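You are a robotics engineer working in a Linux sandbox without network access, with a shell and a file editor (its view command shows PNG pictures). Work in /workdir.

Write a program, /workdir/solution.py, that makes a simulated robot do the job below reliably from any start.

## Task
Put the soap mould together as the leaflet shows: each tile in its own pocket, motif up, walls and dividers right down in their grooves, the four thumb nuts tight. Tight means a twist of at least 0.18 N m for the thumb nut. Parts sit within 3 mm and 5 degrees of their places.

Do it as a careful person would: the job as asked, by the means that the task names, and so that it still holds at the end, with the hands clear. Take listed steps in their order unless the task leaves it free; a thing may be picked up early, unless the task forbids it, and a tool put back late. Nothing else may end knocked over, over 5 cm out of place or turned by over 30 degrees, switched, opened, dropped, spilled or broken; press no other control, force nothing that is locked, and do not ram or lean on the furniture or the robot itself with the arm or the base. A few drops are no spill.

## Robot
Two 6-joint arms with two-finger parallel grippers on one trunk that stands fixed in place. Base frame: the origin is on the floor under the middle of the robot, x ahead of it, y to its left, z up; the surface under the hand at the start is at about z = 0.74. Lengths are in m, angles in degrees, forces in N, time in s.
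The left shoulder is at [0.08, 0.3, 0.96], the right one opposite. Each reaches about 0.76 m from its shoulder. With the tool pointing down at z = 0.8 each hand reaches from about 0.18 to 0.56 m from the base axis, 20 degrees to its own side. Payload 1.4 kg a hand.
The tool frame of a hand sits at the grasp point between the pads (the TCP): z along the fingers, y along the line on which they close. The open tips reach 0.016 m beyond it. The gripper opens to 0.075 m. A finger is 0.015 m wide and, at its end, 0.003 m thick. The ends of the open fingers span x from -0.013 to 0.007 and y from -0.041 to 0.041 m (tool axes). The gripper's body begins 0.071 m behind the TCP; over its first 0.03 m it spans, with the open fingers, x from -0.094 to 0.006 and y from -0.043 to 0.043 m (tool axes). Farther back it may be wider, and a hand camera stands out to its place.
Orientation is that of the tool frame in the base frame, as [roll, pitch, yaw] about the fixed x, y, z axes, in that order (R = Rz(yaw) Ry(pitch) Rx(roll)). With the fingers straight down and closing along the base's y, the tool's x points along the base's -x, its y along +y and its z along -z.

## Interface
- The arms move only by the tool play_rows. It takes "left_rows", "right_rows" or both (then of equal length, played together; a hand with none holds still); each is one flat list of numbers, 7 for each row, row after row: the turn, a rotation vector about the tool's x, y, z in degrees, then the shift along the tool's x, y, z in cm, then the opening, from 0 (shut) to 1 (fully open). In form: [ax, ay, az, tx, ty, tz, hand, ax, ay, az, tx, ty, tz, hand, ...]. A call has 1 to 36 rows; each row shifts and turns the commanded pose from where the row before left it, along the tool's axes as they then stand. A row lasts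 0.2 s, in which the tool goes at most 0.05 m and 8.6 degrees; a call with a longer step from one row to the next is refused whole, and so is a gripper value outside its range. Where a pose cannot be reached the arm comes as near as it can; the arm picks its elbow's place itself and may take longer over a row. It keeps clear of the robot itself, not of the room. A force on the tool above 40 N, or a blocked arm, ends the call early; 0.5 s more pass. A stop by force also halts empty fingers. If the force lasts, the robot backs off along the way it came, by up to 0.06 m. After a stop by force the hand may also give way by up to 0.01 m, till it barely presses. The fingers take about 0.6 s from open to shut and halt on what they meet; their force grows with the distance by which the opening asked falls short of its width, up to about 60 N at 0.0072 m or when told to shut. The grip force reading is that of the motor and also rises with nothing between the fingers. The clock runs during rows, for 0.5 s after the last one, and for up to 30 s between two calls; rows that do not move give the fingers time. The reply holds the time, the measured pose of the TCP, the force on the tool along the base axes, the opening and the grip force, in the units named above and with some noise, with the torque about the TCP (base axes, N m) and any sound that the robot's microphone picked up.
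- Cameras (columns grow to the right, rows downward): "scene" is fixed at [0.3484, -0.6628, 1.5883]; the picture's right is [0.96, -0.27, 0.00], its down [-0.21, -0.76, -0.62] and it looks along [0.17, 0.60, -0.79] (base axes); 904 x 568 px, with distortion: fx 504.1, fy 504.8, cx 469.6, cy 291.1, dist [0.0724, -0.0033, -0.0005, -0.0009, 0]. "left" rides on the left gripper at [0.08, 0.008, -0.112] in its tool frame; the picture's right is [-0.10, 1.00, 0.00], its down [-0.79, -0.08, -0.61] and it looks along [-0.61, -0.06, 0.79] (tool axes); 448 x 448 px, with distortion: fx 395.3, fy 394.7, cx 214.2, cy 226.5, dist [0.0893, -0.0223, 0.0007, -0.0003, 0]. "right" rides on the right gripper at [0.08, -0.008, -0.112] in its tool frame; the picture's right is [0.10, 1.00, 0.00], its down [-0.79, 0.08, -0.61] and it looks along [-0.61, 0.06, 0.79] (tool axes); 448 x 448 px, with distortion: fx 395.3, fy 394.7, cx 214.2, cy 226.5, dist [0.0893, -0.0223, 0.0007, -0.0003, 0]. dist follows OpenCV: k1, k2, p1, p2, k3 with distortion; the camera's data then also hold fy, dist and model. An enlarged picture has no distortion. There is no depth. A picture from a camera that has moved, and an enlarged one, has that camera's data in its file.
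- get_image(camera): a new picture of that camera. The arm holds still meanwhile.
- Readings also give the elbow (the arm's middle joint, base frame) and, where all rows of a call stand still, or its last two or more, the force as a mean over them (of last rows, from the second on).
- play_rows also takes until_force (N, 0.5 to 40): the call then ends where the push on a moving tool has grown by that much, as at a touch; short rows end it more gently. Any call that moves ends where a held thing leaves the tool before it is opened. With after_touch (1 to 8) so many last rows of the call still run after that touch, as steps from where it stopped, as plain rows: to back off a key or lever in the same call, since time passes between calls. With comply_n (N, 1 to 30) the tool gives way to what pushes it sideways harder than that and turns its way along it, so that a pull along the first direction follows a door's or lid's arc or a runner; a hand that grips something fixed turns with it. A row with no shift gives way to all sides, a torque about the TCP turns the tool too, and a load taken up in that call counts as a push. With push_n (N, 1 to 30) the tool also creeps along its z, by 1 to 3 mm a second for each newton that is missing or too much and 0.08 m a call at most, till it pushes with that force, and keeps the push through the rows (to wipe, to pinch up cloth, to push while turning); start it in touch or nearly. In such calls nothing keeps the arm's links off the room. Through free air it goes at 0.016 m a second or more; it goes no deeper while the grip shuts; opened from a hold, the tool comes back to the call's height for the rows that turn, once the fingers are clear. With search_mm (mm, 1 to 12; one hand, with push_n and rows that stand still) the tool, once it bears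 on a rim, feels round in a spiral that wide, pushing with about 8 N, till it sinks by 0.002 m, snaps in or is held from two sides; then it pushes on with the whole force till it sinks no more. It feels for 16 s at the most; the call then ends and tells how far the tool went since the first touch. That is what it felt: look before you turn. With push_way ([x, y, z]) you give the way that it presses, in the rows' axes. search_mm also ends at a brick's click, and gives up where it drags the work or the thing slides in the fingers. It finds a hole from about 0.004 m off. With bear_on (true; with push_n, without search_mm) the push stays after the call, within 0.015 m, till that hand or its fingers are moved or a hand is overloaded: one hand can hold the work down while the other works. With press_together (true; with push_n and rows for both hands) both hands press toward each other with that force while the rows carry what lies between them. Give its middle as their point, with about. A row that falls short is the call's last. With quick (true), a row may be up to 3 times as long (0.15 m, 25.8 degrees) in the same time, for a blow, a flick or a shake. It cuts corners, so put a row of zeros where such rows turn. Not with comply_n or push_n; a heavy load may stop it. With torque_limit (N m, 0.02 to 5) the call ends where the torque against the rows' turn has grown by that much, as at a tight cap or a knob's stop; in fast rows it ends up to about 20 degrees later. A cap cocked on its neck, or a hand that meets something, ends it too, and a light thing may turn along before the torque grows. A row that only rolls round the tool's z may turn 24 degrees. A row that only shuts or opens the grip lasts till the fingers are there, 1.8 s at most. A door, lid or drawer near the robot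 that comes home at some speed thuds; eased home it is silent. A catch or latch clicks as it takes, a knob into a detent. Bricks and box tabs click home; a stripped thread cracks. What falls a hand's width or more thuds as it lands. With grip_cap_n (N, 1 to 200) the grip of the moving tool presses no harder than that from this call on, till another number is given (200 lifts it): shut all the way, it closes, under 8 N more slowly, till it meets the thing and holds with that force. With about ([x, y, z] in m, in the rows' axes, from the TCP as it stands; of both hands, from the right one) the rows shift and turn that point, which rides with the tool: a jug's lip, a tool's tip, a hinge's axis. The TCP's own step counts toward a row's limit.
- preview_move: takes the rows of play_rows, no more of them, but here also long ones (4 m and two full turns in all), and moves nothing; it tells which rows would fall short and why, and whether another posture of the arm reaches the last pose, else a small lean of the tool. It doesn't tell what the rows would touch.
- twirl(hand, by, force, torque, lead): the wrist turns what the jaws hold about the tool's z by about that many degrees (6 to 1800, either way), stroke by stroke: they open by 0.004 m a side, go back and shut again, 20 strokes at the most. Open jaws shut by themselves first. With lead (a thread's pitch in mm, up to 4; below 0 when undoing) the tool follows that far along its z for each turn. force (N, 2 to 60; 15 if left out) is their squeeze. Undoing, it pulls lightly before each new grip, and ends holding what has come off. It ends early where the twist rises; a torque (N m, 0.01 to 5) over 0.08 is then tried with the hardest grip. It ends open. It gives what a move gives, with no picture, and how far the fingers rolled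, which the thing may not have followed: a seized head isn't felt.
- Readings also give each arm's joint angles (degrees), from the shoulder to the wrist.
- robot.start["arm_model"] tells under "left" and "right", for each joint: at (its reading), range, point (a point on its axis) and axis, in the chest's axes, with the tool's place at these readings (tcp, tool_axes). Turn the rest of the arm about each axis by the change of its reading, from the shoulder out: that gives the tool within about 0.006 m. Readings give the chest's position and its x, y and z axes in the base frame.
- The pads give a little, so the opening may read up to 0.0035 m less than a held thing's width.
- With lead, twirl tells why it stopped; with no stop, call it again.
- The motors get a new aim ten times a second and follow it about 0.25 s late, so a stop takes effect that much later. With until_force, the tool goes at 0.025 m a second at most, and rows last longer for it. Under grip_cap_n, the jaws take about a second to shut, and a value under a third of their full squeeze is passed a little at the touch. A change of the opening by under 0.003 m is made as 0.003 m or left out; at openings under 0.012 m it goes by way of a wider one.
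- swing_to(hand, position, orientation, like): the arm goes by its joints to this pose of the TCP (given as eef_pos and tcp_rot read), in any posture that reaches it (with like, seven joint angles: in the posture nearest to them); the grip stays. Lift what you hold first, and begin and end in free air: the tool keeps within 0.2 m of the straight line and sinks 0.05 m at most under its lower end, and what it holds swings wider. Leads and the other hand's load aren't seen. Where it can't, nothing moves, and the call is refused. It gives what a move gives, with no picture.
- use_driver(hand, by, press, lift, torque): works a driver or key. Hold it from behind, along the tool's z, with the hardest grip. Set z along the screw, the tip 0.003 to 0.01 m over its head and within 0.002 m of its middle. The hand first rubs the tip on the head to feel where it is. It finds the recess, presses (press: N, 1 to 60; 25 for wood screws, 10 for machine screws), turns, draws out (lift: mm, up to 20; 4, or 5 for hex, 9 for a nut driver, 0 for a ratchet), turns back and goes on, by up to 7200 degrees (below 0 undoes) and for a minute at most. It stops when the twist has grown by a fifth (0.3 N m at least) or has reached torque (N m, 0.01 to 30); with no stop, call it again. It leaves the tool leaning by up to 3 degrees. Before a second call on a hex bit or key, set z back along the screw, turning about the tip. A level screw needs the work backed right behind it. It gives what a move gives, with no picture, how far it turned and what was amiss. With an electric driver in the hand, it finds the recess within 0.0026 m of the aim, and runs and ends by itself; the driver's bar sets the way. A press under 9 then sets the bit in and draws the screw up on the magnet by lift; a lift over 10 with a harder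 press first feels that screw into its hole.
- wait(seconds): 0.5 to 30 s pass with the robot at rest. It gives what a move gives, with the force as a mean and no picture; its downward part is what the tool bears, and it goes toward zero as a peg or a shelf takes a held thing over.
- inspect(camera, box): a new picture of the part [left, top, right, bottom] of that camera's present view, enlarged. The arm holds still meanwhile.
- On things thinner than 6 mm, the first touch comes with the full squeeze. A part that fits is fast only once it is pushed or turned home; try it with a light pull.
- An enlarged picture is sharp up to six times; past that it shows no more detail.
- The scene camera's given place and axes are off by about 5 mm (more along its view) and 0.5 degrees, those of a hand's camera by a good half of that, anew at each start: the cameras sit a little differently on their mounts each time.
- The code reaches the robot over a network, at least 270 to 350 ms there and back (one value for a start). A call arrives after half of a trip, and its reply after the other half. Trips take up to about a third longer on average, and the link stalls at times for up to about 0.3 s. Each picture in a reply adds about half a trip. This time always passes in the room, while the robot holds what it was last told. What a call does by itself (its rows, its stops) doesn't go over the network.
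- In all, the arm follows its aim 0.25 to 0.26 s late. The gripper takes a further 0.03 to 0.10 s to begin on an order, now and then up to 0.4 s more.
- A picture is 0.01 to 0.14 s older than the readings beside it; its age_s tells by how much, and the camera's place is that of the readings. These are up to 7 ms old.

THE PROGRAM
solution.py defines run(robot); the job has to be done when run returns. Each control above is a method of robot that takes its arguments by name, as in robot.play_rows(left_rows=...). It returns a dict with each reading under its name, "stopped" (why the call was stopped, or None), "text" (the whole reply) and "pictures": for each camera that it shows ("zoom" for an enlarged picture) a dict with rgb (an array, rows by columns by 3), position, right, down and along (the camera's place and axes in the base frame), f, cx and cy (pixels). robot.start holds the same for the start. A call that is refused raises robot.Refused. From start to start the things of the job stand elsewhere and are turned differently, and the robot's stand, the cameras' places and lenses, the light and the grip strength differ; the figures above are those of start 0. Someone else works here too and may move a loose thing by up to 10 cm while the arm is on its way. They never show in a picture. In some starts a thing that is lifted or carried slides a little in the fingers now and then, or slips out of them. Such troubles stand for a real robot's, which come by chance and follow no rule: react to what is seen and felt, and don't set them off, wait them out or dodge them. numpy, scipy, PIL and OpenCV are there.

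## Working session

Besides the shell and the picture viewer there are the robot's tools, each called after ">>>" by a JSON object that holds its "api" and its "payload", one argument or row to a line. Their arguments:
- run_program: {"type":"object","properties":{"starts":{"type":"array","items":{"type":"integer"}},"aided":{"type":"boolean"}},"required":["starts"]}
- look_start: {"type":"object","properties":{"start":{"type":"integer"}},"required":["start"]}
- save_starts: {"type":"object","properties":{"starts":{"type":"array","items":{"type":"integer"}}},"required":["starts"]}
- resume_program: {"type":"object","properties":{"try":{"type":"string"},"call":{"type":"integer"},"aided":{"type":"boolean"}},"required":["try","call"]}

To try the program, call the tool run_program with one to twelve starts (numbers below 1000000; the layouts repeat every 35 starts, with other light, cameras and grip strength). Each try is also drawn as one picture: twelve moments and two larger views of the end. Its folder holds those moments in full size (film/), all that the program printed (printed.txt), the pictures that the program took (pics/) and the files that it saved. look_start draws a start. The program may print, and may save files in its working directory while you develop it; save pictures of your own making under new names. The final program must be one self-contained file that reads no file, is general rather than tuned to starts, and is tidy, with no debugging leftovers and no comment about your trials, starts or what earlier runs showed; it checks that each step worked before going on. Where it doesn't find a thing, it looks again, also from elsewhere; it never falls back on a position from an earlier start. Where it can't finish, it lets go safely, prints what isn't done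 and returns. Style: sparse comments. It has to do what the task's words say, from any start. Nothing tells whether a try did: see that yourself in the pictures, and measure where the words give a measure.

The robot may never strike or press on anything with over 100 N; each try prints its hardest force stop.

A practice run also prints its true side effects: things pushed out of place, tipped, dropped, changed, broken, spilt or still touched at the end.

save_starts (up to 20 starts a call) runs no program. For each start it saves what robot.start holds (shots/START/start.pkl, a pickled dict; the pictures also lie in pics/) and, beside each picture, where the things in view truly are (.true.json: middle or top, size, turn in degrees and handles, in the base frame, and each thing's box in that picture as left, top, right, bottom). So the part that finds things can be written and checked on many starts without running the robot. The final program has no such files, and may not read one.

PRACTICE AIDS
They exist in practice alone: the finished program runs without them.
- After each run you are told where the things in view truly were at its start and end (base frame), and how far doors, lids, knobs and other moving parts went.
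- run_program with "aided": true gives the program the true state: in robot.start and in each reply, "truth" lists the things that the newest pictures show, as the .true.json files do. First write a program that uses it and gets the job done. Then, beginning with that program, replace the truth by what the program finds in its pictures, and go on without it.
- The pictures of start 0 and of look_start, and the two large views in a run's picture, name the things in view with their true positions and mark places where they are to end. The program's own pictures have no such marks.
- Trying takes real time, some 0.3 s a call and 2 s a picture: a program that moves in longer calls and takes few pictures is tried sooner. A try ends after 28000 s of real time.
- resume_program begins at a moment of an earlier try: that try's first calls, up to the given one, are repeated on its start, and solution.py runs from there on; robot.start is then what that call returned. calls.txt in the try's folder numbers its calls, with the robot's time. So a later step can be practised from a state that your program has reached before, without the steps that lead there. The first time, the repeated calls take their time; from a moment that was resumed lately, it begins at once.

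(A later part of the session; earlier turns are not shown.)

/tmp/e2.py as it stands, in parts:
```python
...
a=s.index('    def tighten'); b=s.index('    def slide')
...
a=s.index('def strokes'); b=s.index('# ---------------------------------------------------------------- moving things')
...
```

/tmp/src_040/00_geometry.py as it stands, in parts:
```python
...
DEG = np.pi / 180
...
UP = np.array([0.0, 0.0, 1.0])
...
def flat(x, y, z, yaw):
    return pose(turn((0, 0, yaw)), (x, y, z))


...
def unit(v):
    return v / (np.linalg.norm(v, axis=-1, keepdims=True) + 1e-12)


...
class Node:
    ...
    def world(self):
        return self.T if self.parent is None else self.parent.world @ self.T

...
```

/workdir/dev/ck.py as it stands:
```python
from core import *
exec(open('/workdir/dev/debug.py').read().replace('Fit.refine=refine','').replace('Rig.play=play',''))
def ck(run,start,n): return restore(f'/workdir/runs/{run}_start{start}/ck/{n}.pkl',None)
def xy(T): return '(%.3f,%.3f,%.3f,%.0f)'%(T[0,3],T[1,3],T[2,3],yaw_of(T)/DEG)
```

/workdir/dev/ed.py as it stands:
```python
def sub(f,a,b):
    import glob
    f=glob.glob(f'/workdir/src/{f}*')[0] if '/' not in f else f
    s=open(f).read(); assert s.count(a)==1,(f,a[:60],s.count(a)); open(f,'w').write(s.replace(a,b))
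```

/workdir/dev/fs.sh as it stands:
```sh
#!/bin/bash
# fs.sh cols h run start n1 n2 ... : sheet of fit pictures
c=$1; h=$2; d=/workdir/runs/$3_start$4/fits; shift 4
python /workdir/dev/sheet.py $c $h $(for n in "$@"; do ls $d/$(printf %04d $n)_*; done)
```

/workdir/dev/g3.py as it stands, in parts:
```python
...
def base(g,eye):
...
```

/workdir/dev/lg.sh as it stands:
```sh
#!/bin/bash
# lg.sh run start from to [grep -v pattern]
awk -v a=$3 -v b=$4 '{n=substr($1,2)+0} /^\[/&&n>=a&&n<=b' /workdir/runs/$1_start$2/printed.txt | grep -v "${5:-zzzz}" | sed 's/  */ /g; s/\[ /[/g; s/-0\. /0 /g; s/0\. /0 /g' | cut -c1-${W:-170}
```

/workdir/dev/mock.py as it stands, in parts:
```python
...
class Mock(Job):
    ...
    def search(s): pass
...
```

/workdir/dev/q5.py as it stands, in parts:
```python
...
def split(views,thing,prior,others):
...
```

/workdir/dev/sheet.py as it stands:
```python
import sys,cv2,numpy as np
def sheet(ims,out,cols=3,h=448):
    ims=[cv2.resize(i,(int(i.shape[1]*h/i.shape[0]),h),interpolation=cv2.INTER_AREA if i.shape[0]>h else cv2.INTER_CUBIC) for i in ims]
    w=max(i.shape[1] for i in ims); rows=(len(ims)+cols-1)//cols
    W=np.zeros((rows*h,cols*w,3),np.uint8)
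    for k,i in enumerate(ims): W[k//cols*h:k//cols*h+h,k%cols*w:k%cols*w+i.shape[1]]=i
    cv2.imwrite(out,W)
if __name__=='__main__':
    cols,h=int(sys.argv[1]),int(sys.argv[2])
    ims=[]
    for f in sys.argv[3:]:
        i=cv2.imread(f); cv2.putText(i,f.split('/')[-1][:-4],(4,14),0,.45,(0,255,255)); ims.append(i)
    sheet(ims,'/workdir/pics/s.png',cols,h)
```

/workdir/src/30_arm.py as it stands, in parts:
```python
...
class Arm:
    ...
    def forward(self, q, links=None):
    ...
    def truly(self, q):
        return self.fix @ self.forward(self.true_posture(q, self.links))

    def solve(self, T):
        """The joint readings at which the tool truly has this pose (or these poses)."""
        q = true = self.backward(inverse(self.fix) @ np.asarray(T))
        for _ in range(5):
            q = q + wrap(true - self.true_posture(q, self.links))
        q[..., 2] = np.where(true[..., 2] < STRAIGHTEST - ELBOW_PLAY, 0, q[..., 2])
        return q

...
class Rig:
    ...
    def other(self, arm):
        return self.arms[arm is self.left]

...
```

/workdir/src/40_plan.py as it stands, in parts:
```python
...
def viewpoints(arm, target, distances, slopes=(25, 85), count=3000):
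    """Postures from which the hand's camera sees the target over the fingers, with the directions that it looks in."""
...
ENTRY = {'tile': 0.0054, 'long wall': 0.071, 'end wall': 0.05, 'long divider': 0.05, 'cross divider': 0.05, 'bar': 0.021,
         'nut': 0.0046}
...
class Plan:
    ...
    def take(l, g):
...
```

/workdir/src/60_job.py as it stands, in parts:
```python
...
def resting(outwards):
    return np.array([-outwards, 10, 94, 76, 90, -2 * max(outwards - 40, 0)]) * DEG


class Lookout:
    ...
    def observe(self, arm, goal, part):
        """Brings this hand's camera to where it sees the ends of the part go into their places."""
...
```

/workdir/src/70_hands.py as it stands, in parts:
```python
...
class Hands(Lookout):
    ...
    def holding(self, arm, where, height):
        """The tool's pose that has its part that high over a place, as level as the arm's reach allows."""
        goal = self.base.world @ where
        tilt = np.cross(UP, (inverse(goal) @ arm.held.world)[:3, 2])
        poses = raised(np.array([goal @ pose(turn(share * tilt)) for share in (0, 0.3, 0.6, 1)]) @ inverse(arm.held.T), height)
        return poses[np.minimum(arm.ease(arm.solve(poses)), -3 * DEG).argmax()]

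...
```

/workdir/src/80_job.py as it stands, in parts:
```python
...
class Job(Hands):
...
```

```bash
cd /workdir/dev && cat > q6.py <<'EOF'
from ck import *
import re,collections
def at_place(run,start,n):
    j=ck(run,start,n); arm=[a for a in j.rig.arms if a.held][0]
    l=[l for l in open(f'/workdir/runs/{run}_start{start}/printed.txt') if l.startswith(f'[{n} ') and '> place' in l][0]
    x,y,z,yaw=map(float,re.search(r'\((.*)\)',l).group(1).split(',')); where=flat(x,y,z,yaw*DEG)
    o=j.rig.other(arm); o.q=resting(40); o.take(o.forward(o.q))
    arm.q=arm.solve(j.holding(arm,where,ENTRY[arm.held.kind]+.012)); arm.take(arm.forward(arm.q))
    return j,arm,o,where
if __name__=='__main__':
  for start,n in [(83,422),(76,442),(76,286),(76,335),(76,356),(78,812),(83,179),(83,284),(84,164)]:
    j,arm,o,where=at_place('040',start,n); part=arm.held; goal=j.base.world@where
    got=[]; Job.swing=lambda s,a,q,op=None: got.append(q)
    t0=time.time(); r=[j.observe(o,goal,part) for _ in range(4)]
    out=[]
    for q in got:
        C=o.truly(q)@o.camera.T; w=unit(goal[:3,3]+UP*.05-C[:3,3]); out.append('d%.2f f%.2f'%(np.linalg.norm(goal[:3,3]-C[:3,3]),abs(w@goal[:3,1])))
    print(start,n,arm.name,part.name,xy(goal),r,out,'%.1fs'%((time.time()-t0)/4))
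EOF
python q6.py
```

```text
83 422 left end wall (0.341,-0.038,0.760,-85) [False, False, False, False] [] 0.5s
76 442 left end wall (0.319,-0.079,0.760,-102) [False, False, False, False] [] 0.5s
76 286 right pink (0.356,-0.050,0.755,-102) [False, False, True, False] ['d0.34 f0.78'] 0.5s
76 335 right purple (0.340,-0.123,0.755,78) [False, False, False, False] [] 0.5s
76 356 right blue (0.453,-0.148,0.755,-102) [True, True, False, False] ['d0.35 f0.91', 'd0.34 f0.80'] 0.5s
78 812 left nut (0.379,0.056,0.826,167) [False, False, True, True] ['d0.35 f0.85', 'd0.34 f0.62'] 0.5s
83 179 right yellow (0.426,0.008,0.755,95) [True, True, True, False] ['d0.35 f0.87', 'd0.34 f0.88', 'd0.31 f0.89'] 0.4s
83 284 right purple (0.377,-0.073,0.755,96) [False, False, False, True] ['d0.34 f0.75'] 0.5s
84 164 right pink (0.445,0.137,0.755,11) [True, True, True, True] ['d0.34 f0.79', 'd0.33 f0.80', 'd0.34 f0.96', 'd0.34 f0.90'] 0.2s
```

```bash
cd /workdir && cat > /tmp/e8.py <<'EOF'
from ed import sub
sub('60','''postures, ways = viewpoints(arm, points.mean(0), max(0.2, 0.06 + 0.85 * length) + np.array([0, 0.14]), (20, 60))''',
 '''postures, ways = viewpoints(arm, points.mean(0), (max(0.2, 0.06 + 0.85 * length), 0.55), (15, 62), 7000)''')
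sub('60','worth = facing - 2 * np.linalg.norm(','worth = facing - 0.8 * np.linalg.norm(')
sub('60','for i in np.argsort(-worth)[:200]:','for i in np.argsort(-worth[:900]):')
EOF
PYTHONPATH=dev python /tmp/e8.py; cd dev; python q6.py; grep -h "inspect" ../runs/040_start70/calls.txt | head -2; python -c "
import cv2,glob
for f in sorted(glob.glob('/workdir/runs/040_start70/pics/*zoom*.png'))[:2]: print(f,cv2.imread(f).shape)
for f in sorted(glob.glob('/workdir/runs/0[01]*/pics/*zoom*.png'))[:40:8]: print(f,cv2.imread(f).shape)"
```

```text
83 422 left end wall (0.341,-0.038,0.760,-85) [True, True, True, True] ['d0.39 f0.52', 'd0.39 f0.46', 'd0.46 f0.44', 'd0.38 f0.46'] 0.7s
76 442 left end wall (0.319,-0.079,0.760,-102) [True, True, True, True] ['d0.44 f0.03', 'd0.39 f0.23', 'd0.43 f0.05', 'd0.34 f0.03'] 0.9s
76 286 right pink (0.356,-0.050,0.755,-102) [True, True, True, True] ['d0.43 f0.50', 'd0.31 f0.47', 'd0.30 f0.52', 'd0.36 f0.51'] 0.4s
76 335 right purple (0.340,-0.123,0.755,78) [True, True, True, True] ['d0.35 f0.37', 'd0.36 f0.31', 'd0.36 f0.33', 'd0.35 f0.34'] 0.5s
76 356 right blue (0.453,-0.148,0.755,-102) [True, True, True, True] ['d0.44 f0.33', 'd0.42 f0.92', 'd0.34 f0.39', 'd0.40 f0.26'] 0.4s
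78 812 left nut (0.379,0.056,0.826,167) [True, True, True, True] ['d0.36 f0.94', 'd0.33 f0.81', 'd0.35 f0.92', 'd0.36 f0.75'] 0.3s
83 179 right yellow (0.426,0.008,0.755,95) [True, True, True, True] ['d0.32 f0.38', 'd0.41 f0.28', 'd0.33 f0.37', 'd0.40 f0.36'] 0.5s
83 284 right purple (0.377,-0.073,0.755,96) [True, True, True, True] ['d0.37 f0.33', 'd0.33 f0.31', 'd0.38 f0.33', 'd0.37 f0.32'] 0.6s
84 164 right pink (0.445,0.137,0.755,11) [True, True, True, True] ['d0.34 f0.97', 'd0.38 f0.97', 'd0.33 f0.97', 'd0.33 f0.98'] 0.2s
7 9.7 s inspect
9 12.7 s inspect
/workdir/runs/040_start70/pics/008_zoom.png (571, 904, 3)
/workdir/runs/040_start70/pics/011_zoom.png (571, 904, 3)
/workdir/runs/004_start1/pics/001_zoom.png (571, 904, 3)
/workdir/runs/005_start0/pics/064_zoom.png (448, 448, 3)
/workdir/runs/006_start0/pics/010_zoom.png (448, 448, 3)
/workdir/runs/006_start0/pics/028_zoom.png (448, 448, 3)
/workdir/runs/006_start0/pics/048_zoom.png (448, 448, 3)
```

```bash
cd /workdir && W=140 bash dev/lg.sh 040 90 455 570 | grep -v "TEXT\|fit sight\|fit watch" | head -48
```

```text
[460 827s] > place left slot end wall (0.089,0.000,0.020,90)
[467 842s] misfit [-3.3 2.1 53.4 1.1 0.4 0.1] xy 3.3 z 52.8..54.0
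[470 847s] misfit [0.9 0.6 56.6 0.1 0.2 -0.1] xy 1.0 z 56.3..56.9
[473 853s] misfit [6.6 -1.5 47.9 -0.5 -2.5 0.1] xy 6.7 z 44.4..51.3
[476 862s] misfit [0.3 2.3 44.6 0.6 0.1 0.1] xy 2.4 z 44.4..44.8
[477 869s] STOPPED play_rows stopped in row 8 (left hand): the force on the tool changed by as much as was asked; the commanded pose now lie
[479 873s] misfit [-2.3 1.1 30.9 -0.1 11.5 -0.2] xy 3.9 z 15.2..46.7
[480 887s] play left 16 pos [429.03 -63.47 828.06] off [3.3 3.13 -8.83] [1.1 -0.3 -0.3] F [-0.3, 2.1, 9.0] w 11.4
[482 891s] misfit [-4.1 0.6 23.3 1.1 19.3 -0.1] xy 8.5 z -2.7..49.3
[485 912s] misfit [-3.2 -6.1 40.1 -0.5 8.5 -0.3] xy 6.5 z 28.5..51.7
[488 922s] misfit [-2.2 -4.8 46.9 -0.6 1.5 0.7] xy 5.7 z 44.7..49.0
[491 930s] misfit [-5.5 -1.5 45.7 -0.5 1. 0.1] xy 5.5 z 44.3..47.1
[494 946s] misfit [-0.3 -1.4 43.5 -1. 2.6 0.5] xy 2.0 z 39.8..47.2
[495 955s] play left 16 pos [427.89 -63.96 842.09] off [3.04 -0.53 -2.46] [-0.4 -1.2 0.7] F [-4.3, 3.1, 9.3] w 11.4
[497 960s] misfit [1.9 -1.7 42.5 -0.3 3.8 0.5] xy 2.3 z 37.3..47.7
[498 972s] play left 16 pos [426.4 -64.68 838.31] off [3.26 -1.72 -3.5 ] [-2.2 -1. 0.7] F [2.2, 0.0, 7.4] w 11.4
[500 975s] misfit [4.9 -2. 38.2 -2.3 6.4 0.6] xy 5.5 z 29.1..47.2
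[503 985s] misfit [-5.7 -3.3 39.7 0 6.9 -0.2] xy 6.3 z 30.4..49.1
[506 995s] misfit [-2.6 2.6 42.5 0.6 4.3 -0.2] xy 2.8 z 36.6..48.5
[507 1001s] play left 16 pos [413.79 -61.98 839.15] off [0.03 0.52 0.08] [-0.7 -0.6 0.1] F [-2.2, 2.9, 8.9] w 11.4
[509 1004s] misfit [-3.8 0.3 41.8 -0.5 5.1 0.2] xy 4.2 z 34.7..48.8
[512 1019s] misfit [-1.6 -5.9 48.5 -2.2 -1.3 -1.5] xy 7.9 z 46.4..50.5
[515 1027s] misfit [-2.7 -0.3 45.6 0.1 -0.2 0.2] xy 2.7 z 45.3..45.9
[516 1034s] play left 16 pos [417.89 -63.8 842.13] off [0.73 -1.51 -0.29] [-0.5 -0.1 -0.2] F [-1.8, 0.5, 9.6] w 11.4
[518 1037s] misfit [1.4 -2.2 46.3 -0.5 1.1 -0.4] xy 2.7 z 44.7..47.9
[518 1037s] !! in place the end wall does not go home
[518 1037s] > recover
[521 1047s] > place left slot end wall (0.089,0.000,0.020,90)
[528 1057s] misfit [-0.6 -1. 58.5 -0.2 -0.5 0.4] xy 1.5 z 57.8..59.1
[531 1060s] misfit [0.3 -0.1 55.3 0.1 -0.6 0.1] xy 0.4 z 54.5..56.1
[534 1064s] misfit [1.9 -1.4 51.2 -0.4 0.2 -0.5] xy 2.0 z 50.9..51.5
[537 1069s] misfit [0.3 -1.5 52.2 -0.6 -0.6 0.1] xy 1.7 z 51.3..53.1
[540 1077s] misfit [0.6 -2.6 52.4 -0.3 -0.6 -0.4] xy 3.1 z 51.5..53.3
[543 1083s] misfit [1.1 0.4 52.1 -0.2 -0.2 0.1] xy 1.1 z 51.8..52.4
[546 1088s] misfit [-1.2 -3.1 53.9 -0.4 -0.7 -0.2] xy 3.4 z 52.9..54.9
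[549 1096s] misfit [-1.7 -4.2 54. -0.4 -1.3 -0.1] xy 4.4 z 52.3..55.8
[552 1100s] misfit [-1.6 -3.5 53.9 -1.7 -1.5 0 ] xy 3.6 z 51.8..56.1
[553 1103s] STOPPED play_rows stopped in row 7 (left hand): the force on the tool passed its limit at 42 N (the readings are from after the 
[555 1105s] misfit [-0.4 -5.7 55.4 -2.7 -0.9 0.4] xy 6.3 z 53.9..57.0
[558 1112s] misfit [1.5 -0.6 54.4 0.3 -0.6 0.6] xy 1.5 z 53.4..55.3
[561 1117s] misfit [-2. -2.2 54.3 0 -0.8 -0.1] xy 2.3 z 53.2..55.5
[562 1119s] STOPPED play_rows stopped in row 7 (left hand): the force on the tool passed its limit at 44 N (the readings are from after the 
[564 1122s] misfit [0.6 -3.1 54.4 -1.4 -0.6 0.3] xy 3.5 z 53.5..55.3
[564 1122s] !! in place the end wall does not go home
[564 1122s] > recover
[567 1131s] > recover
[567 1131s] > put_down left (0.340,-0.232,0.740,-85)
[568 1139s] STOPPED play_rows stopped in row 12 (left hand): the force on the tool passed its limit at 46 N (the readings are from after the
```

```bash
cd /workdir && bash dev/fs.sh 2 330 040 90 468 476 479 500 2>&1 | tail -2;  ls runs/040_start90/fits | awk '$1>="0455" && $1<"0520"' | tr '\n' ' '
```

```text
ls: cannot access '/workdir/runs/040_start90/fits/0468_*': No such file or directory
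0455_sight.jpg 0464_watch.jpg 0467_watch.jpg 0470_watch.jpg 0473_watch.jpg 0476_watch.jpg 0479_watch.jpg 0482_watch.jpg 0485_watch.jpg 0488_watch.jpg 0491_watch.jpg 0494_watch.jpg 0497_watch.jpg 0500_watch.jpg 0503_watch.jpg 0506_watch.jpg 0509_watch.jpg 0512_watch.jpg 0515_watch.jpg 0518_watch.jpg 
```

```bash
cd /workdir && bash dev/fs.sh 2 330 040 90 470 476 479 500 518 543
```

```text
(no output)
```

View /workdir/pics/s.png

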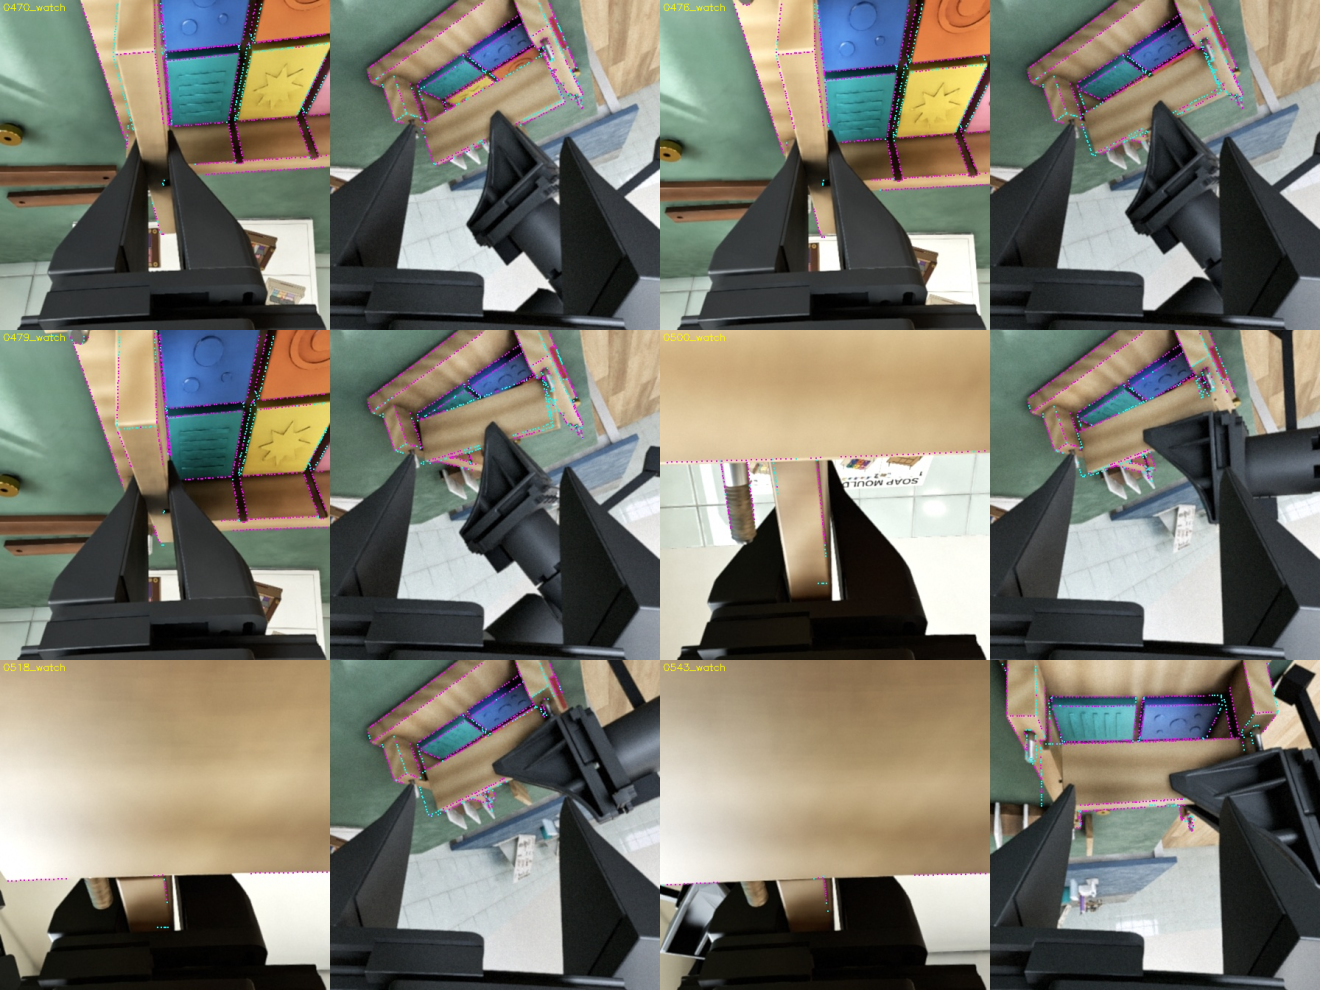

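```bash
cd /workdir && wc src/*.py && ls runs | tail -15
```

```text
   129    438   3099 src/00_geometry.py
   186   1425   9469 src/10_shapes.py
   251   1704  13445 src/20_vision.py
   264   1650  13222 src/30_arm.py
   510   3863  27600 src/40_plan.py
   278   2003  15048 src/50_find.py
   297   1971  16485 src/60_job.py
   263   1542  13616 src/70_hands.py
   232   1378  12119 src/80_job.py
  2410  15974 124103 total
035_start8
036_start8
037_start8
038_start8
039_start0
040_start70
040_start73
040_start76
040_start78
040_start83
040_start84
040_start90
040_start91
040_start96
040_start99
```

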